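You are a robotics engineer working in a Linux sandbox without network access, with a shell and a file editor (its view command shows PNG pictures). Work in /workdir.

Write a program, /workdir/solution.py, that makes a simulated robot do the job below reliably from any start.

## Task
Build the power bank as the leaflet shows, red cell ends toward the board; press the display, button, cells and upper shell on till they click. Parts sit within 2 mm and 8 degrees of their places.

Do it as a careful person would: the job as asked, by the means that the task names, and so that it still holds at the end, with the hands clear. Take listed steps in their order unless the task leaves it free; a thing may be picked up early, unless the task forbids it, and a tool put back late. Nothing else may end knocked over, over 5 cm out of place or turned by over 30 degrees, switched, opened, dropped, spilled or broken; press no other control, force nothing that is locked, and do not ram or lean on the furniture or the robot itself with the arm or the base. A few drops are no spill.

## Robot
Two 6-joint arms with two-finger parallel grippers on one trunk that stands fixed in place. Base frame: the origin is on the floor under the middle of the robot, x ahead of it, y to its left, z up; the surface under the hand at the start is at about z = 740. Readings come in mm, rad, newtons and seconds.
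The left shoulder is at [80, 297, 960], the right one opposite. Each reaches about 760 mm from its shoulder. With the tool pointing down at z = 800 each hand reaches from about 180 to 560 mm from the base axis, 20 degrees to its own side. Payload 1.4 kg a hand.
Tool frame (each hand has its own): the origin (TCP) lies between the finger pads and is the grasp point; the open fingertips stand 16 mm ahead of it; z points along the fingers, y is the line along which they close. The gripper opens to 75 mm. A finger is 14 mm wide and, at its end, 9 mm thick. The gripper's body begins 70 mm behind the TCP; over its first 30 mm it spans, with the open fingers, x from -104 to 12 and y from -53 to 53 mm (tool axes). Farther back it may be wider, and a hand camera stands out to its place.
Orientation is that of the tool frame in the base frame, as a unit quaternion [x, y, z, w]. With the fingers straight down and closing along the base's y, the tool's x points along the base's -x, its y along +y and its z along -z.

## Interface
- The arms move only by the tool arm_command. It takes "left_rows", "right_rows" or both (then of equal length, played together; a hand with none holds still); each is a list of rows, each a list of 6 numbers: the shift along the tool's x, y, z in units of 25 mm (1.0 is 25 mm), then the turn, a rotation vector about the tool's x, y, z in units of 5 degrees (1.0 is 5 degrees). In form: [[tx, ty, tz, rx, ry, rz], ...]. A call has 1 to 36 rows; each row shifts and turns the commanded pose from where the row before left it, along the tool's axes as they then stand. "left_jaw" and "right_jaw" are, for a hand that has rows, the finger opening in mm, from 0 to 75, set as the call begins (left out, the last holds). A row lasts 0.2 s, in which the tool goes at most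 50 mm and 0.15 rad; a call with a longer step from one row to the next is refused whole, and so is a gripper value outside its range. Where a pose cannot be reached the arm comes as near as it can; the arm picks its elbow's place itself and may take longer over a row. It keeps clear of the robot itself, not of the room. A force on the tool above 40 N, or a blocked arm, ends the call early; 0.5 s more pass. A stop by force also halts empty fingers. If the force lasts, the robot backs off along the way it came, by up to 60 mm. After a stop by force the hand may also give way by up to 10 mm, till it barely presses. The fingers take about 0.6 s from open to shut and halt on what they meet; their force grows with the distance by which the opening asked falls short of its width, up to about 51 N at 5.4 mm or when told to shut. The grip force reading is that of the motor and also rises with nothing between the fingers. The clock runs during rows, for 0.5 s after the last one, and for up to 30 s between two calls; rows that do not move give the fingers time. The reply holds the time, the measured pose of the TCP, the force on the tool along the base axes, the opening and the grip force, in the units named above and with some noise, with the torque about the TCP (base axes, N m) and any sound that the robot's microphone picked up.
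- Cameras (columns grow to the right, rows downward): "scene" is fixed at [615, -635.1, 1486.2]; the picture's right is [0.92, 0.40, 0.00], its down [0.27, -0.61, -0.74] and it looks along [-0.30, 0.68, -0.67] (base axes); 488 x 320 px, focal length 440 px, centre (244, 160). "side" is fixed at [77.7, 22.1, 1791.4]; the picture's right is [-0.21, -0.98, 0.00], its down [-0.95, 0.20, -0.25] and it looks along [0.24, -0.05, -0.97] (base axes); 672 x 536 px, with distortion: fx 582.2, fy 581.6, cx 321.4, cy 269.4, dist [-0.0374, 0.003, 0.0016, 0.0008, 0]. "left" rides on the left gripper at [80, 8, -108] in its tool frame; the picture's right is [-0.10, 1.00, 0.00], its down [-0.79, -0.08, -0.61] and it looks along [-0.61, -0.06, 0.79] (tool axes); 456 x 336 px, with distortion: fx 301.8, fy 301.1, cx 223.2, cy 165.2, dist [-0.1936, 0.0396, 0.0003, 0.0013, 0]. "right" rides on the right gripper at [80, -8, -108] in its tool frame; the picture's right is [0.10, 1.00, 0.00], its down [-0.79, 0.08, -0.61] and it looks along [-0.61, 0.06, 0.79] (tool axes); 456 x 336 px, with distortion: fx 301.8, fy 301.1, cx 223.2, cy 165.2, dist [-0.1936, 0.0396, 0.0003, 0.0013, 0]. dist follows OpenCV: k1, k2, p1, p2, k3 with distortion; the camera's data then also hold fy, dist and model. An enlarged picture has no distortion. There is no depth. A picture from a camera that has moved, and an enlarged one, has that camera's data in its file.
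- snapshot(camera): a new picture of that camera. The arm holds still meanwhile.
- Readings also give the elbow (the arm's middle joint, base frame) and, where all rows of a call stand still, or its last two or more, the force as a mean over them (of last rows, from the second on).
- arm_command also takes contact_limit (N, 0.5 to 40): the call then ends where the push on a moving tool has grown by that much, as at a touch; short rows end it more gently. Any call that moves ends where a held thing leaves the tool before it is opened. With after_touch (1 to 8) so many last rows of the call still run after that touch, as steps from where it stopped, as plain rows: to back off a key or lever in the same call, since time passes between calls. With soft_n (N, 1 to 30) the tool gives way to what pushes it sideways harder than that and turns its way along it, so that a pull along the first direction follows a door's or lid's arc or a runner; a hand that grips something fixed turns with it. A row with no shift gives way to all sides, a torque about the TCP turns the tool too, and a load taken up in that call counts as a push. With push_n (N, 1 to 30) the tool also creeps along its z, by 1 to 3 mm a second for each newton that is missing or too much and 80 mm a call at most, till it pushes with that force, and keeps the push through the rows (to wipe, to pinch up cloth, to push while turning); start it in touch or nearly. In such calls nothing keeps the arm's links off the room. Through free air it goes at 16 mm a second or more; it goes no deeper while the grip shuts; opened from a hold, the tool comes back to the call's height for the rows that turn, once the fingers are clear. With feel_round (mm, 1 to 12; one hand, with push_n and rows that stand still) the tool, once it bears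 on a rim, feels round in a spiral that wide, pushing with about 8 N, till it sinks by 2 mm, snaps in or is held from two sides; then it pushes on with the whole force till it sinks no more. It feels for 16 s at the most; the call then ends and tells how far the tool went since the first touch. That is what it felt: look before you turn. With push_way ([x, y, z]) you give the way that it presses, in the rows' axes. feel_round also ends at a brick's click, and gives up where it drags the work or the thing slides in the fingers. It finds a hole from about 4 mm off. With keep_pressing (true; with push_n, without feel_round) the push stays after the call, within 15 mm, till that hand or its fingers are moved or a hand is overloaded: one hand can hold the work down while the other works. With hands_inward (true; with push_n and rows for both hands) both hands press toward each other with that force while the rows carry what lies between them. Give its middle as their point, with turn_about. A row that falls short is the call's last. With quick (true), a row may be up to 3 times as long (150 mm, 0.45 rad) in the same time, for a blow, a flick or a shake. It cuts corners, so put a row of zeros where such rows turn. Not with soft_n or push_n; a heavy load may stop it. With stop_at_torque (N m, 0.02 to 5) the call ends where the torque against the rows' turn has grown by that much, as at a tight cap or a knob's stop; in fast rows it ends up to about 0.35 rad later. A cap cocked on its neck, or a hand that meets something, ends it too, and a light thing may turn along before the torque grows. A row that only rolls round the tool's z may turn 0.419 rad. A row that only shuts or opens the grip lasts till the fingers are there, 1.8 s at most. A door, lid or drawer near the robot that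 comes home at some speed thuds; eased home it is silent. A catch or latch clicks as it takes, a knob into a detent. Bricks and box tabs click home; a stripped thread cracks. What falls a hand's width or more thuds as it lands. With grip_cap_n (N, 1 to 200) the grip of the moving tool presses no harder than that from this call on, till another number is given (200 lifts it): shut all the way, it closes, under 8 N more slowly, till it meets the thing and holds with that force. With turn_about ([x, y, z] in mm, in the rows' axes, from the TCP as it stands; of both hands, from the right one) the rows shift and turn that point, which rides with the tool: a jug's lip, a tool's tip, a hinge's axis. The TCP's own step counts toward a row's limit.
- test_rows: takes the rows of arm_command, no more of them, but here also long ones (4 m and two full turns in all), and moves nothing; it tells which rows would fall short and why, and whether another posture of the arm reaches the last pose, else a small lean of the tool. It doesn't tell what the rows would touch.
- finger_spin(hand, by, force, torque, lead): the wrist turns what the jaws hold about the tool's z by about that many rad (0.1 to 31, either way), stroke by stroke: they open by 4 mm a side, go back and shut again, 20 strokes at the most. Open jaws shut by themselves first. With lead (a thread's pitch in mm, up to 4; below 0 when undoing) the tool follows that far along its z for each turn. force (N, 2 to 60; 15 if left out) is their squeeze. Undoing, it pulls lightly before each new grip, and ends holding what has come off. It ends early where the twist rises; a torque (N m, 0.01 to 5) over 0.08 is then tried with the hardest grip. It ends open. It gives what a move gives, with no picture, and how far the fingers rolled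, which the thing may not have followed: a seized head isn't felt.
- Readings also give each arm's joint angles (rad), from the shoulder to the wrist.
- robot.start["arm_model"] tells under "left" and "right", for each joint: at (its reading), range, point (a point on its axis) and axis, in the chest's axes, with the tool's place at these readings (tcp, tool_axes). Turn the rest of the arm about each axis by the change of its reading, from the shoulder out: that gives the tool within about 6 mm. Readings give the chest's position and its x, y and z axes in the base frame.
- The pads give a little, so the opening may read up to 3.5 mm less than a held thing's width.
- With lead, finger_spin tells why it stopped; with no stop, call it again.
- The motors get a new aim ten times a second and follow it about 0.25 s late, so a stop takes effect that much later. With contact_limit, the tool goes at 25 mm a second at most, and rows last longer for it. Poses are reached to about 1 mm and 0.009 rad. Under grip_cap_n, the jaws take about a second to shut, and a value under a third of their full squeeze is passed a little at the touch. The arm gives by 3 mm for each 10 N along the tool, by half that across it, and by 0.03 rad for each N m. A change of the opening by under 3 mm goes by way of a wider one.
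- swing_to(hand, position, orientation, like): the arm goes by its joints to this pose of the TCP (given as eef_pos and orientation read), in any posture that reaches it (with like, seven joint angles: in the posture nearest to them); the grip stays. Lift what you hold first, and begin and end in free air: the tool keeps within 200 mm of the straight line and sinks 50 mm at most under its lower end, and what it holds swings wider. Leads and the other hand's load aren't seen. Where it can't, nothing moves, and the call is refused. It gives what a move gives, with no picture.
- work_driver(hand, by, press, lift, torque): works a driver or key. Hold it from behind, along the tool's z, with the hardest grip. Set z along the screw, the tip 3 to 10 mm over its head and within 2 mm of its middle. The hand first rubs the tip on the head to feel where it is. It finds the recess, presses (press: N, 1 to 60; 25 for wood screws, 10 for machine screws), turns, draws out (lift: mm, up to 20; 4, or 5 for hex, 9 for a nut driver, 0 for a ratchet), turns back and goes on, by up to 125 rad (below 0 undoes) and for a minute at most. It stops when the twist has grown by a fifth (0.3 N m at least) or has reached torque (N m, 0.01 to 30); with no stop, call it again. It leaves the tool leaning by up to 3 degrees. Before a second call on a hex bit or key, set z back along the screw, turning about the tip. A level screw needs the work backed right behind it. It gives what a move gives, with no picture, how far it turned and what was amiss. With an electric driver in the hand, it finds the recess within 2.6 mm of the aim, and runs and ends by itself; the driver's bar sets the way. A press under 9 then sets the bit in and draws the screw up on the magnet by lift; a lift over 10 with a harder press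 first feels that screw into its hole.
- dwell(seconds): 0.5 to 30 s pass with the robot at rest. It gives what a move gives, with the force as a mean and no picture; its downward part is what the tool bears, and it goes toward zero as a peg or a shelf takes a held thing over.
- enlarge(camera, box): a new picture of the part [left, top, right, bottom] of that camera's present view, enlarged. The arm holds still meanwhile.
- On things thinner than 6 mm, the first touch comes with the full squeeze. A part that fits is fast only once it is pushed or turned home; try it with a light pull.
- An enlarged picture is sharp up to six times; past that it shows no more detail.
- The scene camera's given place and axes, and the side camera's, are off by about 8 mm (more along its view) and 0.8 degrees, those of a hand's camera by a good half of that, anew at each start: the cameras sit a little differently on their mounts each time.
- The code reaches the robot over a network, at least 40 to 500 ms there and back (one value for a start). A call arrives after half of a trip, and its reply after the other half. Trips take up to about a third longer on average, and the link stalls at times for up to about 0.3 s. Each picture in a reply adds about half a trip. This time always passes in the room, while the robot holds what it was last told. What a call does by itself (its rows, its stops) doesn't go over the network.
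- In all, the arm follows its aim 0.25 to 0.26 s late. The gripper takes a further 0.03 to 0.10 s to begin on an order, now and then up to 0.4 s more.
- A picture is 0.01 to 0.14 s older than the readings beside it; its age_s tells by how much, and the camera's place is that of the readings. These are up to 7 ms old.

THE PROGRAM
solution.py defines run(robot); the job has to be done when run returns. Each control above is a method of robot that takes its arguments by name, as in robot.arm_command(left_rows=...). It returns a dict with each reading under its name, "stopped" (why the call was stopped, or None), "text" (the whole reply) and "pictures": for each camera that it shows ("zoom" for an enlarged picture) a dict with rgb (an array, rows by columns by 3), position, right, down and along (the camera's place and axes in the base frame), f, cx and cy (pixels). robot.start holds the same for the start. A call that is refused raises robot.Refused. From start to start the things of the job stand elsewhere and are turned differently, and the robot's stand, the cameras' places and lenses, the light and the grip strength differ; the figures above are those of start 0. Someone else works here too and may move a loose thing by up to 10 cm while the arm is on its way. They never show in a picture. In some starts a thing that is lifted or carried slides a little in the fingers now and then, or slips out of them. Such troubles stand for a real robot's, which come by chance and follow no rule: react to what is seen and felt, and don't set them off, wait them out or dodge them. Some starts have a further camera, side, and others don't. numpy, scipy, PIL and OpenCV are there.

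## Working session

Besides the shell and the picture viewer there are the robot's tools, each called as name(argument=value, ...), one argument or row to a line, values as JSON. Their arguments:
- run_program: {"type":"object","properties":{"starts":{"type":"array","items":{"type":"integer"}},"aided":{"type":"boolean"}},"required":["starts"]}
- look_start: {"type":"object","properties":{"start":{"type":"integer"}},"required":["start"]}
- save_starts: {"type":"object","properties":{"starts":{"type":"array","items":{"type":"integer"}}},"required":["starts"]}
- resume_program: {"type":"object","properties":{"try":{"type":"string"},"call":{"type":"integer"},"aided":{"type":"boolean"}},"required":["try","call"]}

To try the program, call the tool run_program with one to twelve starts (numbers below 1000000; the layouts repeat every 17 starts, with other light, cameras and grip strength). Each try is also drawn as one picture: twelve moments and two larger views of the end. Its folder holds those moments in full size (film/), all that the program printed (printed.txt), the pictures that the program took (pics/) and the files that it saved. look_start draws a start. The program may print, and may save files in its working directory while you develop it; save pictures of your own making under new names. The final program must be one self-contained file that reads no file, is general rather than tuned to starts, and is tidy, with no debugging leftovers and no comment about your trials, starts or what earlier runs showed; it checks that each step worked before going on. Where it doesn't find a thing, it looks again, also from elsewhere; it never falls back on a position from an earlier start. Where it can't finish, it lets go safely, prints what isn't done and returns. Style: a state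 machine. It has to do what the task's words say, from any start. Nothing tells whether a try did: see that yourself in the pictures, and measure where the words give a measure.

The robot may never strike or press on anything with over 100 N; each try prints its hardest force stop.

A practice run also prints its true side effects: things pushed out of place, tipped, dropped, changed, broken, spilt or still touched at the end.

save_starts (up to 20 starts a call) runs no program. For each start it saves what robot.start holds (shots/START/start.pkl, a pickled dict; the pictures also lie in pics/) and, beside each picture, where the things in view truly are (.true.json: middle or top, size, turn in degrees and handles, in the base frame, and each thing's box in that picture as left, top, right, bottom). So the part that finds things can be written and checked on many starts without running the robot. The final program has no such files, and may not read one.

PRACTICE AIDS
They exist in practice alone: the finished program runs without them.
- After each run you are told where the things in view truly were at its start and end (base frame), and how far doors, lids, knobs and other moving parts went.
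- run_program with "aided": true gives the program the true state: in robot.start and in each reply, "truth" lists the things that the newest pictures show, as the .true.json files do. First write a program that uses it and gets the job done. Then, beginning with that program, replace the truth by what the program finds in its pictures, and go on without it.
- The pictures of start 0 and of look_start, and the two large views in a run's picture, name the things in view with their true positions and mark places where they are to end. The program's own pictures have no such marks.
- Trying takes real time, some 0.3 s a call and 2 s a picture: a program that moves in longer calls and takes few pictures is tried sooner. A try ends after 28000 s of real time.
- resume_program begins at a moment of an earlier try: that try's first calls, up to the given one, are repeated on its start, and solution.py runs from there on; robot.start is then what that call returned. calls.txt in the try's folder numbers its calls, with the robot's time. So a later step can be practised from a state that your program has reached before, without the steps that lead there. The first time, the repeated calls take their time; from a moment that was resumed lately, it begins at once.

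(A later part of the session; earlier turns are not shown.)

```bash
cd /workdir; cat src/70_room.py src/80_plan.py
```

```text
# ---------------------------------------------------------------------------
# The room about the hands: a map of heights
# ---------------------------------------------------------------------------

GRID = 2.0
MAP_X, MAP_Y = np.arange(0, 900, GRID), np.arange(-640, 640, GRID)
MAP_CELLS = np.stack(np.meshgrid(MAP_X, MAP_Y, indexing="ij"), -1)
BEAM_FRONT, BEAM_TOP, TRUNK_FRONT, COLUMN_RADIUS, COLUMN_TOP = 175.0, 870.0, 70.0, 90.0, 1050.0


def cells_of(points):
    rows = np.clip(((points[..., 0] - MAP_X[0]) / GRID + 0.5).astype(np.int32), 0, len(MAP_X) - 1)
    return rows, np.clip(((points[..., 1] - MAP_Y[0]) / GRID + 0.5).astype(np.int32), 0, len(MAP_Y) - 1)


def disc(radius):
    return cv2.getStructuringElement(cv2.MORPH_ELLIPSE, (2 * round(radius / GRID) + 1,) * 2)


def largest_outline(mask):
    """The convex outline of the largest patch in a mask."""
    outlines = cv2.findContours(mask, cv2.RETR_EXTERNAL, cv2.CHAIN_APPROX_SIMPLE)[0]
    return cv2.convexHull(max(outlines, key=cv2.contourArea, default=np.zeros((1, 1, 2), np.int32)))


def finger_points(width):
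    """Points on both fingers' faces, close together at the tips."""
    points = []
    for z in (16, 12, 8, 3, -4, -12, -24, -38, -52):
        back, thick = min(-FINGER_WIDTH / 2, 0.9 * z - 19), np.interp(z, (-66, -14), (31, FINGER_THICKNESS))
        for x in np.linspace(back, FINGER_WIDTH / 2, 4 if z > 0 else 5):
            points += [(x, sign * (width / 2 + y), z) for sign in (1, -1) for y in (0, thick)]
    return np.array(points)


BODY_POINTS = np.array([(x, y, z) for z in (-70, -100, -170) for x in np.linspace(-104, 12, 6)
                        for y in np.linspace(-53, 53, 5) if z == -70 or x in (-104, 12) or abs(y) == 53])
OPEN_TIPS = FINGERTIP + box(0, both(FINGER_WIDTH / 2), both(25), (0,))[1]
CAMERA_POINTS = np.vstack([apply(camera_mount(sign), box(0, both(13), both(13), (-24, 1))[1]) for sign in (1, -1)])


class Room:
    """Where the hand cameras have seen bare bench or mat. All else behind it or beyond its far edges counts as tall."""

    def __init__(self):
        self.views, self.drawn = [], False
        self.bench, self.beneath = np.zeros((2, *MAP_CELLS.shape[:2]), bool)
        self.ground = np.full(MAP_CELLS.shape[:2], BENCH_TOP, np.float32)
        self.inside = np.full(MAP_CELLS.shape[:2], -100, np.float32)

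    def add(self, arm, picture):
        """Keeps a picture, with the readings from which its camera's pose follows."""
        label = np.select([picture.covered(hand_shapes(arm), 9), picture.suits(BENCH) > 0.1, picture.suits(MAT) > 0.1], [0, 1, 2])
        self.views.append((arm, arm.joints, picture, np.uint8(label)))

    def draw(self, things):
        """Draws the map anew. What lies under these things counts as bench."""
        self.beneath |= Clearance(self, things).wide > BENCH_TOP + MAT_THICKNESS
        cells = np.dstack([MAP_CELLS, np.full(MAP_CELLS.shape[:2], BENCH_TOP)])
        seen = np.zeros((3, *MAP_CELLS.shape[:2]), bool)
        for arm, joints, picture, label in self.views:
            picture.eye = tool_at(joints + arm.bend(joints), arm.sign) @ arm.mount.value
            found = cv2.remap(label, np.float32(picture.project(cells)), None, cv2.INTER_NEAREST)
            seen |= found == np.arange(3)[:, None, None]
        bench, mat = (cv2.morphologyEx(np.uint8(mask), cv2.MORPH_OPEN, disc(8)) for mask in seen[1:])
        mat = cv2.fillConvexPoly(np.zeros_like(mat), largest_outline(cv2.morphologyEx(mat, cv2.MORPH_CLOSE, disc(16))), 1)
        free = cv2.morphologyEx(bench | mat, cv2.MORPH_CLOSE, disc(44))
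        under = self.beneath & cv2.fillConvexPoly(np.zeros_like(free), largest_outline(free), 1)
        bench, free = bench | under, free | under
        behind = free[cells_of(MAP_CELLS * np.linspace(0.3, 1, 40)[:, None, None, None])].any(0)
        corners = MAP_CELLS[tuple(cv2.approxPolyDP(largest_outline(free), 3, True)[:, 0].T[::-1])]
        for a, b in zip(corners, np.roll(corners, 1, 0)):
            outward = np.array([b[1] - a[1], a[0] - b[0]])
            outward *= np.sign(outward @ (a - corners.mean(0)))
            if np.linalg.norm(outward) > 80 and outward @ a > 0:
                behind |= MAP_CELLS @ outward > a @ outward
        tall = cv2.morphologyEx(np.uint8(behind & (free == 0)), cv2.MORPH_OPEN, disc(16))
        self.inside = GRID * (cv2.distanceTransform(tall, cv2.DIST_L2, 5) - cv2.distanceTransform(1 - tall, cv2.DIST_L2, 5))
        self.drawn = True
        self.bench = (cv2.erode(bench, disc(8)) > 0) & (cv2.dilate(mat, disc(8)) == 0) & (cv2.erode(free, disc(24)) > 0)
        self.ground = np.float32(BENCH_TOP + MAT_THICKNESS * cv2.erode(mat, disc(6)))


class Clearance:
    """Rates hand poses against the room and some things in it."""

    def __init__(self, room, things):
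        self.room = room
        tops, solids = np.zeros_like(room.ground), []
        for thing in things:
            T = thing.pose()
            solids += [apply(T, points) for _, points in thing.kind.solids]
        for points in sorted(solids, key=lambda points: points[:, 2].max()):
            cv2.fillConvexPoly(tops, cv2.convexHull(np.stack(cells_of(points)[::-1], -1)), points[:, 2].max())
        self.tops, self.near = tops, cv2.dilate(tops, disc(2))
        self.wide = np.maximum(cv2.dilate(tops, disc(12)), room.ground)

    def reach_cost(self, arm, poses):
        """Low where the arm has room to move about these poses, endless where it cannot take them."""
        joints = joints_for(poses, arm.sign)
        readings = joints - arm.offsets.value
        spare = np.minimum(readings - JOINT_LOW, JOINT_HIGH - readings).min(-1)
        possible = (spare > 0) & (joints[..., 2] > JOINT_LOW[2]) & (poses[..., 1, 3] * arm.sign > -140)
        return np.where(possible, np.clip(1 - spare / 0.2, 0, 1) ** 2, np.inf)

    def body_cost(self, poses, load=OPEN_TIPS):
        """The cost of how near the gripper's body, its camera and a load come to the bench, the robot and tall things.

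        Tall things may lean back, as a card that stands there does, so a high point may reach over them at a price.
        """
        points = np.vstack([CAMERA_POINTS, BODY_POINTS, load]) @ poses[:, :3, :3].transpose(0, 2, 1) + poses[:, None, :3, 3]
        where, height = cells_of(points), points[..., 2] - BENCH_TOP
        inside = self.room.inside[where]
        low = (points[..., 2] - self.wide[where])[:, :points.shape[1] - len(load)].min(1)
        fouls = np.maximum((inside - 0.33 * height + 8).max(1), 1 - low)
        x, y, z = np.moveaxis(points, -1, 0)
        column = np.maximum(COLUMN_RADIUS - np.hypot(x - SHOULDER[0], np.abs(y) - SHOULDER[1]), TRUNK_FRONT - x)
        robot = np.maximum(np.minimum(BEAM_FRONT - x, BEAM_TOP - z), np.minimum(column, COLUMN_TOP - z)).max(1)
        fouls = np.maximum(fouls, robot)
        return (np.where(fouls > 0, 50 + fouls, 0) + np.clip(inside.max(1) + 25, 0, None) / 15
                + np.clip(3 - low / 4, 0, 3) + np.clip(4 + robot / 5, 0, 4))

    def finger_cost(self, poses, width):
        """The cost of how near the fingers come to other things while they open from this width."""
        cost = 0.0
        for play, tops, price in ((5, self.tops, 8.0), (9, self.tops, 3.0), (9, self.near, 3.0), (16, self.near, 0.5)):
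            points = finger_points(min(width + play, OPEN)) @ poses[:, :3, :3].transpose(0, 2, 1) + poses[:, None, :3, 3]
            cost = cost + price * (points[..., 2] < tops[cells_of(points)] + 2).sum(1) ** 0.25
        return cost

    def cost(self, arm, poses, width):
        cost = self.reach_cost(arm, poses) + 2 * (1 + poses[:, 2, 2])
        cost += self.reach_cost(arm, shift(z=20) @ poses) + np.minimum(self.reach_cost(arm, shift(z=50) @ poses), 3)
        some = np.flatnonzero(np.isfinite(cost))
        for part in np.array_split(some, 1 + len(some) // 2000):
            cost[part] += self.body_cost(poses[part]) + self.finger_cost(poses[part], width)
        return cost


# ---------------------------------------------------------------------------
# Planning: which hand takes a part how, and whether it must be set down on the way
# ---------------------------------------------------------------------------

LEAN_IN, LEAN_OUT = -38 * DEG, 52 * DEG
TIP_CORNERS = FINGERTIP + np.outer(both(FINGER_WIDTH / 2), X)
CARRY_HEIGHT = BENCH_TOP + 45
HOME = np.array([300.0, 0.0])
AWKWARD, RISKY, HOPELESS = 8.0, 20.0, 100.0


def workable(poses, width, floor):
    """Hand poses with their lean limited and their fingertips kept off the floor, and what that costs."""
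    lean = np.arctan2(-poses[:, 2, 0], -poses[:, 2, 2])
    excess = lean - np.clip(lean, LEAN_IN, LEAN_OUT)
    upright = np.tile(np.eye(4), (len(poses), 1, 1))
    upright[:, :3, :3] = Rotation.from_rotvec(np.outer(excess, Y)).as_matrix()
    poses = poses @ shift(*FINGERTIP) @ upright @ shift(*-FINGERTIP)
    lowest = (poses[:, 2, :3] @ TIP_CORNERS.T).min(1) + poses[:, 2, 3] - np.abs(poses[:, 2, 1]) * (width / 2 + FINGER_THICKNESS + 3)
    rise = np.clip(floor + 0.8 - lowest, 0, None)
    poses[:, 2, 3] += rise
    fine = (np.abs(excess) < 12 * DEG) & (np.abs(poses[:, 2, 1]) < 0.4) & (rise < 6)
    return poses, np.where(fine, rise / 6 + 3 * np.abs(excess), np.inf)


def outline_of(points, count):
    """So many points on each side of the outline that these points have from above."""
    hull = cv2.convexHull(np.float32(points[:, :2]))[:, 0]
    return np.linspace(hull, np.roll(hull, 1, 0), count).reshape(-1, 2)


def rough_grasps(thing, arm):
    """Grasps of a part's near end, not square to it, for where the arm can only just reach."""
    T, points = thing.pose(), thing.points()
    rim = np.c_[outline_of(points, 30), np.full(30 * len(outline_of(points, 1)), points[:, 2].min())]
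    bearing = heading(thing.middle() - SHOULDER * (1, arm.sign, 1))
    grasps = []
    for yaw, lean, depth in itertools.product(np.arange(-40, 41, 8), (28, 42, 52), (8, 13, 20)):
        frame = turn(Z, bearing + yaw * DEG)
        local = apply(inv(frame), rim)
        front = min(local[:, 0].min() + depth, local[:, 0].mean() + 7)
        held, passed = (local[local[:, 0] < front + more, 1] for more in (0, 4))
        tips = (front - 4, (held.min() + held.max()) / 2, local[0, 2] + min(8, 0.6 * np.ptp(points[:, 2])))
        G = inv(T) @ frame @ hand_pose(tips, 0, lean * DEG) @ shift(*-FINGERTIP)
        width = 2 * np.abs(passed - tips[1]).max()
        skew = math.acos(min(np.abs(G[:3, 1]).max(), 1))
        if width < OPEN - 7:
            grasps.append(Grasp(G, width, False, 8 * skew + 16 / depth, True))
    return grasps


@dataclass
class Move:
    thing: Thing
    arm: Arm
    grasp: Grasp
    origin: np.ndarray      # the part's pose where it is taken, turned in the way that goes with the grasp
    direct: bool            # whether it goes into the shell without being set down
    cost: float
    width: float = 0.0      # the opening at which the fingers took hold


class Planner:
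    def __init__(self, world, room):
        self.world, self.room = world, room
        self.failures = []      # arms, and poses in which they did not get on

    def clearance(self, *without):
        return Clearance(self.room, [thing for thing in self.world.things if thing.known and thing not in without
                                     and thing.carrier not in (*without, *self.world.arms)])

    def hand_costs(self, clearance, arm, poses, width):
        """The cost of hand poses, which is the higher the more they are like those that have failed."""
        costs = 1 + clearance.cost(arm, poses, width)
        for T in (T for by, T in self.failures if by is arm):
            near = np.linalg.norm(poses[:, :2, 3] - T[:2, 3], axis=1) < 20
            costs += 3 * near * np.exp(8 * ((poses[:, :3, :3] * T[:3, :3]).sum((1, 2)) - 3))
        return costs

    def grasp_costs(self, clearance, kind, grasps, rests):
        """For each pose of a part at rest, each arm and each grasp: the cost of that hand pose."""
        floors = np.array([apply(T, kind.shape.points)[:, 2].min() for T in rests])
        costs = np.full((len(rests), 2, len(grasps)), np.inf)
        for number, grasp in enumerate(grasps):
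            poses, cost = workable(rests @ grasp.G, grasp.width, floors)
            some = np.flatnonzero(np.isfinite(cost))
            for side, arm in enumerate(self.world.arms if len(some) else ()):
                costs[some, side, number] = (cost[some] + grasp.cost * (not grasp.fits)
                                             + self.hand_costs(clearance, arm, poses[some], grasp.width))
        return costs

    def seat_costs(self, clearance, grasps, seats):
        """As grasp_costs, for putting a part into its seat."""
        costs = np.full((len(seats), 2, len(grasps)), np.inf)
        for number, grasp in enumerate(grasps):
            for side, arm in enumerate(self.world.arms if grasp.fits else ()):
                costs[:, side, number] = grasp.cost + self.hand_costs(clearance, arm, seats @ grasp.G, grasp.width)
        return costs

    def resting_places(self, clearance, kind, faces):
        """Poses in which a part could be set down on bare bench, at places spread about the middle."""
        taken = np.float32(~self.room.bench | (clearance.wide > BENCH_TOP))
        half = math.ceil(kind.shape.reach / GRID) + 1
        places = []
        for face, yaw in itertools.product(faces, np.arange(0, 360, 15 if kind.shape.reach > 50 else 30)):
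            T = kind.resting(face, (0, 0, 0), yaw * DEG)
            foot = np.zeros((2 * half + 1,) * 2, np.float32)
            cv2.fillConvexPoly(foot, np.int32(np.rint(outline_of(apply(T, kind.shape.points), 1)[:, ::-1] / GRID)) + half, 1)
            fits = MAP_CELLS[(cv2.filter2D(taken, -1, foot) < 0.5) & (MAP_CELLS[..., 0] > 220)]
            for wish in itertools.product((290, 370, 440), (-200, -70, 70, 200)) if len(fits) else ():
                places.append(shift(*fits[((fits - wish) ** 2).sum(1).argmin()], BENCH_TOP) @ T)
        return np.unique(np.reshape(places, (-1, 4, 4)), axis=0)

    def can_seat(self, arm, hand, width):
        """Whether an arm can take this pose over the shell."""
        loads = self.world.riders(arm)
        return self.clearance(self.world.shell, *loads).cost(arm, hand[None], width)[0] < HOPELESS / 2

    def shell_costs(self, poses, steps):
        """For poses of the lower shell: the cost of the hardest of these steps."""
        clearance = Clearance(self.room, [])
        return np.max([self.seat_costs(clearance, kind.grasps, poses @ seat).min((1, 2)) for kind, seat in steps], 0)

    def plan(self, things, steps):
        """The first move on the cheapest way to bring one of these parts into its seat; it may be to move another away.

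        For the lower shell: to a place at which all the steps can be done.
        """
        kind, grasps = things[0].kind, things[0].kind.grasps
        move = self.cheapest(things, steps, grasps)
        for thing in things if move.cost > RISKY and kind.shape.reach < 50 else ():
            rough = [grasp for arm in self.world.arms for grasp in rough_grasps(thing, arm)]
            costs = self.grasp_costs(self.clearance(thing), kind, rough, thing.pose()[None]).min((0, 1))
            more = kind.grasps + [rough[k] for k in np.argsort(costs)[:8]]
            if (other := self.cheapest([thing], steps, more)).cost <= move.cost:
                move, grasps = other, more
        return move if move.cost < RISKY else self.make_room(move, steps, grasps)

    def make_room(self, move, steps, grasps):
        """The move that takes away a part which is in the way of this move, or else this move."""
        def pick_cost(*without):
            return self.grasp_costs(self.clearance(thing, *without), thing.kind, grasps, origins).min()

        thing = move.thing
        origins = thing.pose() @ np.array(thing.kind.turns)
        near = [other for other in self.world.riders(None) if other is not thing and distance(other.pose(), thing.pose()) < 200]
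        other = min(near, key=pick_cost, default=thing)
        if pick_cost(other) < pick_cost() - 8:
            away = self.cheapest([other], steps, other.kind.grasps, False)
            return away if away.cost < move.cost else move
        return move

    def ways(self, things, steps, grasps):
        """For a part that is held, by each arm and in each grasp: the costs of seating it at once, and of going on by
        way of each of some resting places; and those places."""
        kind, shell = things[0].kind, self.world.shell
        upright = all(kind.face_down(thing.pose()) is kind.faces[0] for thing in things)
        clearance = self.clearance(*things[:1] if len(things) == 1 else ())
        places = self.resting_places(clearance, kind, kind.faces[:1] if upright else kind.faces)
        costs = self.grasp_costs(clearance, kind, grasps, places) + 1
        if kind is LOWER:
            finish, resting = np.full(costs.shape[1:], np.inf), 5 * self.shell_costs(places, steps)
        else:
            seat = shell.pose() @ next(seat for fitted, seat in steps if fitted is kind)
            finish = self.seat_costs(self.clearance(shell, *things), grasps, seat[None])[0]
            resting = np.full(len(places), np.inf)
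        for _ in range(4):
            held = np.minimum(finish, (costs + resting[:, None, None]).min(0, initial=np.inf))
            resting = np.minimum(resting, (costs + held).min((1, 2)))
        return finish, costs + resting[:, None, None], places

    def cheapest(self, things, steps, grasps, due=True):
        finish, onward, _ = self.ways(things, steps, grasps)
        finish = np.where(due, finish, np.inf)
        held, moves = np.minimum(finish, onward.min(0, initial=np.inf)), []
        for thing in things:
            origins = thing.pose() @ np.array(thing.kind.turns)
            total = held + self.grasp_costs(self.clearance(thing), thing.kind, grasps, origins)
            alike, side, number = np.unravel_index(total.argmin(), total.shape)
            moves.append(Move(thing, self.world.arms[side], grasps[number], origins[alike],
                              bool(finish[side, number] <= held[side, number] < np.inf), total.min()))
        return min(moves, key=lambda move: move.cost)

    def place_for(self, move, steps):
        """Where best to set down the part that is held; where it came from, if nothing else will do."""
        thing = move.thing
        present = Grasp(inv(thing.node.value), move.width, False, HOPELESS)
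        _, onward, places = self.ways([thing], steps, thing.kind.grasps + [present])
        costs = onward[:, self.world.arms.index(move.arm), -1]
        return places[costs.argmin()] if np.isfinite(costs).any() else move.origin

    def view_of(self, point):
        """An arm, and a pose from which its camera shows all about a point, clear of the fingers."""
        clearance, views = self.clearance(), []
        for arm in self.world.arms:
            target = apply(arm.mount.value, (0, -60, 340))
            turns = [hand_pose((0, 0, 0), yaw * DEG, lean * DEG) for yaw in range(-90, 91, 15) for lean in range(-30, 31, 10)]
            poses = np.array([shift(*point) @ T @ shift(*-target) for T in turns])
            steepness = poses[:, 2, :3] @ unit(target - arm.mount.value[:3, 3])
            costs = self.hand_costs(clearance, arm, poses, OPEN) + 8 * steepness + poses[:, 0, 0] + 10 * bool(self.world.riders(arm))
            views.append((costs.min(), arm.side, arm, poses[costs.argmin()]))
        return min(views)[2:]

    def routes(self, arm, goal):
        """Ways from where a hand is to a goal, the best first: up, across by the joints, and down; some of them bowed."""
        start, clearance = arm.pose(), self.clearance()
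        load = np.vstack([TIP_CORNERS, *(apply(thing.node.value, thing.kind.shape.corners)
                                         for thing in self.world.riders(arm))])
        first, last = joints_for(start, arm.sign), joints_for(goal, arm.sign)
        shares = np.linspace(0, 1, 2 + int(np.abs((last - first) * (18, 14, 12, 10, 9, 9)).max()))
        level = np.array([tool_at(first + share * (last - first), arm.sign) for share in shares])
        lowest = (level[:, 2, :3] @ np.vstack([load, CAMERA_POINTS, BODY_POINTS]).T).min(1)
        level[:, 2, 3] = np.maximum(start[2, 3] + shares * (goal[2, 3] - start[2, 3]), CARRY_HEIGHT - lowest)
        bow = np.sqrt(np.sin(math.pi * shares).clip(0))
        homeward = HOME - level[:, :2, 3]
        homeward /= np.maximum(np.linalg.norm(homeward, axis=1, keepdims=True), 100)
        routes = []
        for pull, lift in itertools.product((0, 50, 110), (0, 60)):
            path = level.copy()
            path[:, :3, 3] += bow[:, None] * np.c_[pull * homeward, np.full(len(path), lift)]
            cost = clearance.body_cost(path, load) + np.minimum(clearance.reach_cost(arm, path), 3)
            routes.append((cost.max() + cost.mean() + (pull + lift) / 100, len(routes), path))
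        for _, _, path in sorted(routes):
            yield [T for A, B in zip([start, *path], [*path, goal]) for T in between(A, B)]
```

```bash
cd /workdir; cat src/60_world.py src/23_kinds.py src/40_belief.py
```

```text
# ---------------------------------------------------------------------------
# The things on the bench
# ---------------------------------------------------------------------------

BENCH_TOP, MAT_THICKNESS = 740.0, 3.0
FINGER_SHAPES = [Shape([(UNKNOWN, points) for _, points in finger_solids(0) if points[:, 1].mean() * sign > 0])
                 for sign in (1, -1)]
GRIPPER_BODY = Shape([box(UNKNOWN, (-104, 15), both(60), (-100, -58))])


def hand_shapes(arm):
    hand = arm.pose()
    return [(GRIPPER_BODY, hand)] + [(shape, hand @ shift(y=sign * arm.width / 2))
                                     for shape, sign in zip(FINGER_SHAPES, (1, -1))]


@dataclass
class Ground:
    """What a thing rests on: how far that rises over the bench, and the doubt in its height and its slope."""
    rise: float = 0.0
    mm: float = 0.3
    slope: float = 0.004


class Thing:
    """A part. Its node is its pose on the bench, or in the frame of the arm or the shell that carries it."""

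    def __init__(self, kind, belief):
        self.kind, self.belief = kind, belief
        self.node = belief.add(SAME, np.zeros(6))
        self.carrier = None
        self.known = self.confirmed = False

    def pose(self):
        return self.node.value if self.carrier is None else self.carrier.pose() @ self.node.value

    def middle(self):
        return apply(self.pose(), self.kind.shape.middle)

    def points(self):
        return apply(self.pose(), self.kind.shape.points)

    def hand_to(self, carrier):
        self.belief.assign(self.node, self.pose if carrier is None else lambda: inv(carrier.pose()) @ self.pose())
        self.carrier = carrier

    def grip(self, arm, grasp):
        """Takes in that the fingers have shut on it, and so drawn it square between them."""
        self.hand_to(arm)
        if grasp.rough:
            return self.loosen(3, 0.2, 1)
        across = np.abs(grasp.G[:3, 1])
        self.belief.loosen(self.node, np.r_[0.4 + 3 * across, 0.15 - 0.13 * across])

        def off_centre():
            D = self.node.value @ grasp.G
            return np.array([apply(D, FINGERTIP)[1], D[1, 0], D[1, 2]])

        self.belief.observe(off_centre, np.diag(np.array([0.15, 0.008, 0.015]) ** -2))

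    def slack(self, mm, angle, off_plane=0.1):
        """The covariance of its sliding and turning so far between the pads or on the bench, and a share of it off them."""
        normal = self.node.value[1 if isinstance(self.carrier, Arm) else 2, :3]
        along = np.outer(normal, normal)
        plane, visible = np.eye(3) - along, np.diag([float(axis != self.kind.spin) for axis in range(3)])
        motion = block_diag(mm * (plane + off_plane * along), angle * visible @ (along + off_plane * plane))
        motion[:3] += np.cross(self.kind.shape.middle, motion[3:].T).T
        return motion @ motion.T

    def loosen(self, *amounts):
        self.belief.loosen(self.node, self.slack(*amounts))

    def put(self, T, carrier=None, sigma=(20, 20, 20, 0.25, 0.25, 0.25)):
        """Forgets where it was and takes it to be about here."""
        self.carrier, self.known, self.node.value = carrier, True, T
        self.belief.loosen(self.node, sigma, keep=0)

    def rest(self, ground):
        """Takes in that it rests on some ground, but not in what is plainly seen to be otherwise."""
        face, points = self.kind.face_down(self.pose()), self.kind.shape.points
        foot = self.kind.shape.middle + face * ((points - self.kind.shape.middle) @ face).max()
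        level = np.array([axis for axis in np.eye(3) if abs(axis @ face) < 0.5])
        sigma = np.array([ground.slope, ground.slope, ground.mm])
        if self.kind.spin is not None and not face[self.kind.spin]:
            sigma[:2][level[:, self.kind.spin] == 0] = 0.004

        def error():
            return np.r_[level @ self.pose()[2, :3], apply(self.pose(), foot)[2] - BENCH_TOP - ground.rise]

        odd = error() ** 2 > 9 * (self.belief.spread(error).diagonal() + sigma ** 2)
        self.belief.observe(error, np.diag(1 / (sigma ** 2 + odd * error() ** 2)))


class World:
    def __init__(self, robot):
        self.belief = Belief()
        self.arms = [Arm(robot, self.belief, side) for side in ("left", "right")]
        self.things = [Thing(kind, self.belief) for kind in KINDS for _ in range(kind.number)]
        self.shell = self.things[0]
        self.seated = {}    # the things that sit in their seats, by the number of their step

    def riders(self, carrier):
        return [thing for thing in self.things if thing.known and thing.carrier is carrier]

    def loose(self, kind):
        return [thing for thing in self.things if thing.kind is kind and thing not in self.seated.values()]

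    def whole_shape(self, thing):
        """A thing's shape, with all that sits in it."""
        added = [(colour, apply(rider.node.value, points)) for rider in self.seated.values() if rider.carrier is thing
                 for colour, points in rider.kind.solids]
        return Shape(thing.kind.solids + added) if added else thing.kind.shape

    def scene(self, arm, without=None):
        """What may hide a thing from an arm's camera, or show behind it."""
        gone = [without, *(self.seated.values() if without is self.shell or not self.shell.known else ())]
        return hand_shapes(arm) + [(thing.kind.shape, thing.pose()) for thing in self.things
                                   if thing.known and thing not in gone]

    def take_in(self, arm, thing, picture, fit):
        back = inv(fit.T) @ picture.eye
        self.belief.observe(lambda: twist(back @ inv(arm.eye()) @ thing.pose()), fit.information, fit.pull)
        picture.eye = arm.eye()

    def find_fingers(self, arm, picture):
        """Learns from the fingers how the camera sits on the hand."""
        shape, picture.eye = Shape(finger_solids(arm.width)), arm.mount.value
        spread = self.belief.spread(lambda: inv(arm.mount.value))
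        reach = picture.f / 130 * (1 + 2.5 * math.sqrt(spread[1, 1]))
        fit = fit_shape(picture, shape, slide_shape(picture, shape, SAME, (), reach), SAME, spread)
        if fit.support > 0.5:
            back = inv(fit.T) @ picture.eye
            self.belief.observe(lambda: twist(back @ inv(arm.mount.value)), fit.information, fit.pull)
        picture.eye = arm.eye()
        return fit.support > 0.5

    def doubt(self, arm, thing):
        """The covariance of a thing's pose as an arm's camera sees it."""
        return self.belief.spread(lambda: inv(arm.eye()) @ thing.pose())

    def measure(self, arm, thing, picture, slack, veils=()):
        """Seeks a thing in a picture where it should be, then up to `slack` mm from there; tells whether it is found."""
        picture.eye = arm.eye()
        shape, T, others = self.whole_shape(thing), thing.pose(), [*self.scene(arm, thing), *veils]
        spread = self.doubt(arm, thing)

        def seek(mm):
            loose = spread + thing.slack(mm, min(mm / shape.reach, 0.2))
            reach = 2.5 * picture.scale(thing.middle()) * math.sqrt(loose.diagonal()[:3].max())
            return fit_shape(picture, shape, slide_shape(picture, shape, T, others, reach), T, loose, others)

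        fit = seek(0.7)
        if fit.support < 0.85:
            fit = max((fit.support + 0.08, 0, fit), *((wide.support, 1, wide) for wide in [seek(slack / 2)]))[2]
        if fit.support < 0.5 or fit.count < (7 if fit.support > 0.8 else 15):
            return False
        stray = twist(inv(T) @ fit.T)
        if stray @ np.linalg.solve(np.eye(6) + fit.information @ spread, fit.information @ stray) > 20:
            moved = np.linalg.norm(apply(fit.T, shape.middle) - apply(T, shape.middle))
            thing.loosen(0.3 + moved, 0.005 + np.linalg.norm(stray[3:]))
        self.take_in(arm, thing, picture, fit)
        return True

    def see(self, arm, thing, slack=6.0, points=None):
        """Measures a thing in a new picture of it, or of these points."""
        margin = 3 + slack + 2 * math.sqrt(self.doubt(arm, thing).diagonal()[:3].max())
        return self.measure(arm, thing, arm.picture(thing.points() if points is None else points, margin), slack)

    def seat_error(self, arm, thing, seat):
        """How far from its seat a part shows, in mm across the line of sight; endless where it does not show there."""
        shape = thing.kind.shape
        veil = Shape([box(UNKNOWN, *zip(shape.low - 2, shape.high + 2))])
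        thing.put(seat, self.shell, np.zeros(6))
        picture = arm.picture(thing.points(), 26)
        if thing.kind is not UPPER and not self.measure(arm, self.shell, picture, 6, [(veil, thing.pose())]):
            return math.inf
        T, others, scale = thing.pose(), self.scene(arm, thing), picture.scale(thing.middle())
        fits = [fit_shape(picture, shape, start, T, thing.slack(mm, 0.03 * mm, 1), others)
                for start, mm in ((T, 1.2), (slide_shape(picture, shape, T, others, 7 * scale), 4))]
        fit = fits[fits[1].support > fits[0].support + 0.1]
        thing.loosen(3, 0.1, 1)
        if fit.support < 0.45:
            return math.inf
        self.take_in(arm, thing, picture, fit)
        moved = picture.project(apply(fit.T, shape.points)) - picture.project(apply(T, shape.points))
        return float(np.linalg.norm(moved, axis=1).max() / scale)


# ---------------------------------------------------------------------------
# The parts: how they can lie, how they are held and where they belong
# ---------------------------------------------------------------------------

FINGERTIP = np.array([0.0, 0.0, 16.0])
FINGER_WIDTH, FINGER_THICKNESS = 14.0, 9.0
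HALF_TURNS = (SAME, turn(Z, math.pi))


@dataclass(eq=False)
class Grasp:
    G: np.ndarray       # the tool in the part's frame
    width: float
    fits: bool          # whether the part can go into the shell in this grasp
    cost: float
    rough: bool = False     # whether the part may turn as the fingers shut on it


def tool_on(tips, closing, way):
    """The tool's pose with the fingertips at a point."""
    return pose(tips, np.c_[np.cross(closing, way), closing, way]) @ shift(*-FINGERTIP)


def holds(tips, closing, width, cost=0.0, rise=0.0):
    """Grasps from above, in which a part can go into the shell. The leaning ones reach farther; their tips may rise."""
    return [Grasp(tool_on(tips + rise * math.sin(lean) * Z, y, rot(-y * lean) @ -Z), width, True, cost + 10 * lean)
            for lean in (0, 14 * DEG, 26 * DEG) for y in (closing, -closing)]


def pinches(point, closing, width, past=3.0, cost=0.0):
    """Grasps from all round a closing axis, with the fingertips so many mm past a point of the part."""
    ways = [rot(closing * angle) @ (X if abs(closing[2]) > 0.5 else -Z) for angle in np.arange(24) * 15 * DEG]
    return [Grasp(tool_on(point + past * way, y, way), width, False, cost) for way in ways for y in (closing, -closing)]


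@dataclass(eq=False)
class Kind:
    name: str
    solids: list
    colour: int                 # the colour by which it is sought
    grasps: list
    faces: tuple = (-Z,)        # its directions that can point down while it rests, upright first
    turns: tuple = (SAME,)      # the turns that leave it alike
    spin: int = None            # the axis about which it is round
    signs: int = None           # the colour of small signs on it that tell which way it lies
    marks: tuple = ()           # round places on its top or its foot: middle, radius and whether it is a hole
    number: int = 1
    entry: float = 0.0          # how far over its seat it begins to touch the shell
    release: float = 0.0        # how far over its seat it is let go, at the least
    play: float = 4.0           # how far each finger can draw back from it there
    click: float = 0.0          # how hard it may be pressed for its click, in N; 0 where it has none

    def __post_init__(self):
        self.shape = Shape(self.solids)

    def face_down(self, T):
        return min(self.faces, key=lambda face: T[2, :3] @ face)

    def resting(self, face, point, yaw):
        """Its pose on a face, with its middle over a point of the surface."""
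        T = turn(Z, yaw) @ pose(rotation=rotation_onto(face, -Z) if face[2] < 0.9 else rot(math.pi * X))
        middle, foot = apply(T, self.shape.middle), apply(T, self.shape.points)[:, 2].min()
        return pose(np.asarray(point) - (middle[0], middle[1], foot)) @ T


LOWER = Kind("lower shell", LOWER_SOLIDS, WHITE,
             [grasp for x in (0, -50, 50) for grasp in pinches((x, 0, 6), Y, 48.7, cost=abs(x) / 25)], signs=RED)
TORCH = Kind("torch", TORCH_SOLIDS, YELLOW,
             holds((0, 0, 11), X, 9) + holds((0, 0, 11.5), Y, 28, cost=0.3)
             + pinches((0, 0, 8.5), X, 9) + pinches((0, 0, 8.5), Y, 28) + pinches((0, 0, 8.5), Z, 17),
             faces=(-Z, Z, X, -X, Y, -Y), entry=13, release=1.5)
BAR = Kind("contact bar", BAR_SOLIDS, BLACK,
           holds((0, 0, 10), X, 5) + holds((0, 0, 11), Y, 41, cost=0.3)
           + pinches((0, 0, 8), X, 5) + pinches((0, 0, 8), Y, 41) + pinches((0, 0, 8), Z, 16),
           faces=(-Z, Z, X, Y), turns=HALF_TURNS, entry=11, release=1.5)
BOARD = Kind("board", BOARD_SOLIDS, GREEN,
             holds((6, 0, 3.2), Y, 14, rise=FINGER_WIDTH / 2)
             + [g for g in pinches((6.5, 0, 6), Y, 14) + pinches((1.9, -3, 5.5), X, 23.4, cost=0.3) if g.G[2, 2] < -0.6]
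             + pinches((0, 0, 0.7), Y, 40, cost=1.0),
             faces=(-Z, Z, X), entry=10, release=1, play=2.5)
DISPLAY = Kind("display", DISPLAY_SOLIDS, BLUE,
               holds((0, 0, 9.8), X, 11) + holds((0, 0, 8), Y, 22, cost=0.3)
               + pinches((0, 0, 7), X, 11) + pinches((0, 0, 7), Y, 22) + pinches((0, 0, 7), Z, 14),
               faces=(-Z, Z, X, Y), turns=HALF_TURNS, entry=8, click=12)
BUTTON = Kind("button", BUTTON_SOLIDS, RED,
              holds((0, 0, 9), X, 8.9) + pinches((0, 0, 7.5), Y, 8.9),
              faces=(-Z, Z, X), turns=tuple(turn(Z, a) for a in np.arange(12) * 30 * DEG), spin=2,
              marks=(((0, 0, 15), 2.4, False), ((0, 0, 0), 2.4, True)), entry=6, click=12)
CELL = Kind("cell", CELL_SOLIDS, PURPLE,
            holds((0, 0, -2), Y, 18.4) + pinches((0, 0, 0), Y, 18.4, 4) + pinches((0, 0, 0), X, 65, cost=0.5),
            spin=0, number=4, entry=16, release=4, play=1.8, click=18)
UPPER = Kind("upper shell", UPPER_SOLIDS, GREY,
             holds((0, 0, 7), Y, 48.3) + [grasp for x in (0, -55, 55) for grasp in pinches((x, 0, 8), Y, 48.3, cost=abs(x) / 25)],
             marks=(((69.3, 13, 16), 5.8, True), ((-69.3, -13, 16), 5.8, False)), entry=17, click=28)
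KINDS = (LOWER, UPPER, BOARD, TORCH, CELL, DISPLAY, BAR, BUTTON)

# The leaflet's steps: each part with its seat in the lower shell, whose x points to the board.
STEPS = ((TORCH, shift(-85.5, 0, 2.4)), (BAR, shift(-9.4, 0, 2.3)), (BOARD, shift(76.5, 0, 5)),
         (DISPLAY, shift(69.3, -7.1, 7)), (BUTTON, shift(69.3, 13, 9.5)),
         *((CELL, shift(x, y, 11.7)) for x in (-45.1, 26.5) for y in (-11.1, 11.1)),
         (UPPER, shift(0, 0, 7.3)))


# ---------------------------------------------------------------------------
# What is known, and how well: one Kalman filter for the arms' faults and the things' poses
# ---------------------------------------------------------------------------

@dataclass(eq=False)
class Node:
    """A vector or a pose, and its rows in the filter."""
    value: np.ndarray
    span: slice


def nudged(value, step):
    return value @ untwist(step) if value.ndim == 2 else value + step


def difference(a, b):
    return twist(inv(a) @ b) if a.ndim == 2 else b - a


class Belief:
    def __init__(self):
        self.nodes, self.cov = [], np.zeros((0, 0))

    def add(self, value, sigma):
        node = Node(value, slice(len(self.cov), len(self.cov) + len(sigma)))
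        self.nodes.append(node)
        self.cov = block_diag(self.cov, np.diag(np.square(sigma)))
        return node

    def loosen(self, node, spread, keep=1.0):
        """Adds to a node's doubts, given as sigmas or as a covariance, and keeps a share of the old ones."""
        self.cov[node.span] *= keep
        self.cov[:, node.span] *= keep
        self.cov[node.span, node.span] += spread if np.ndim(spread) == 2 else np.diag(np.square(spread))

    def slopes(self, function):
        """A function of the nodes: its value, and how that changes with each row of the filter."""
        base, small = function(), 1e-5
        slopes = np.zeros((len(difference(base, base)), len(self.cov)))
        for node in self.nodes:
            value, size = node.value, node.span.stop - node.span.start
            node.value = nudged(value, small * np.sqrt(np.arange(1, size + 1)))
            if not np.array_equal(function(), base):
                for row, step in enumerate(small * np.eye(size), node.span.start):
                    node.value = nudged(value, step)
                    slopes[:, row] = difference(base, function()) / small
            node.value = value
        return base, slopes

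    def spread(self, function):
        slopes = self.slopes(function)[1]
        return slopes @ self.cov @ slopes.T

    def assign(self, node, function):
        """Gives a node the value of a function of the nodes, with all its doubts."""
        node.value, slopes = self.slopes(function)
        change = np.eye(len(self.cov))
        change[node.span] = slopes
        self.cov = change @ self.cov @ change.T

    def observe(self, error, information, pull=0.0):
        """Takes in that the vector e = error() costs e @ information @ e / 2 - pull @ e."""
        before, step = [node.value for node in self.nodes], np.zeros(len(self.cov))
        for _ in range(3):
            value, slopes = self.slopes(error)
            shared = self.cov @ slopes.T
            gain = shared @ np.linalg.inv(np.eye(len(value)) + information @ slopes @ shared)
            step = gain @ (pull - information @ (value - slopes @ step))
            for node, old in zip(self.nodes, before):
                node.value = nudged(old, step[node.span])
        self.cov -= gain @ information @ shared.T
        self.cov = (self.cov + self.cov.T) / 2
```

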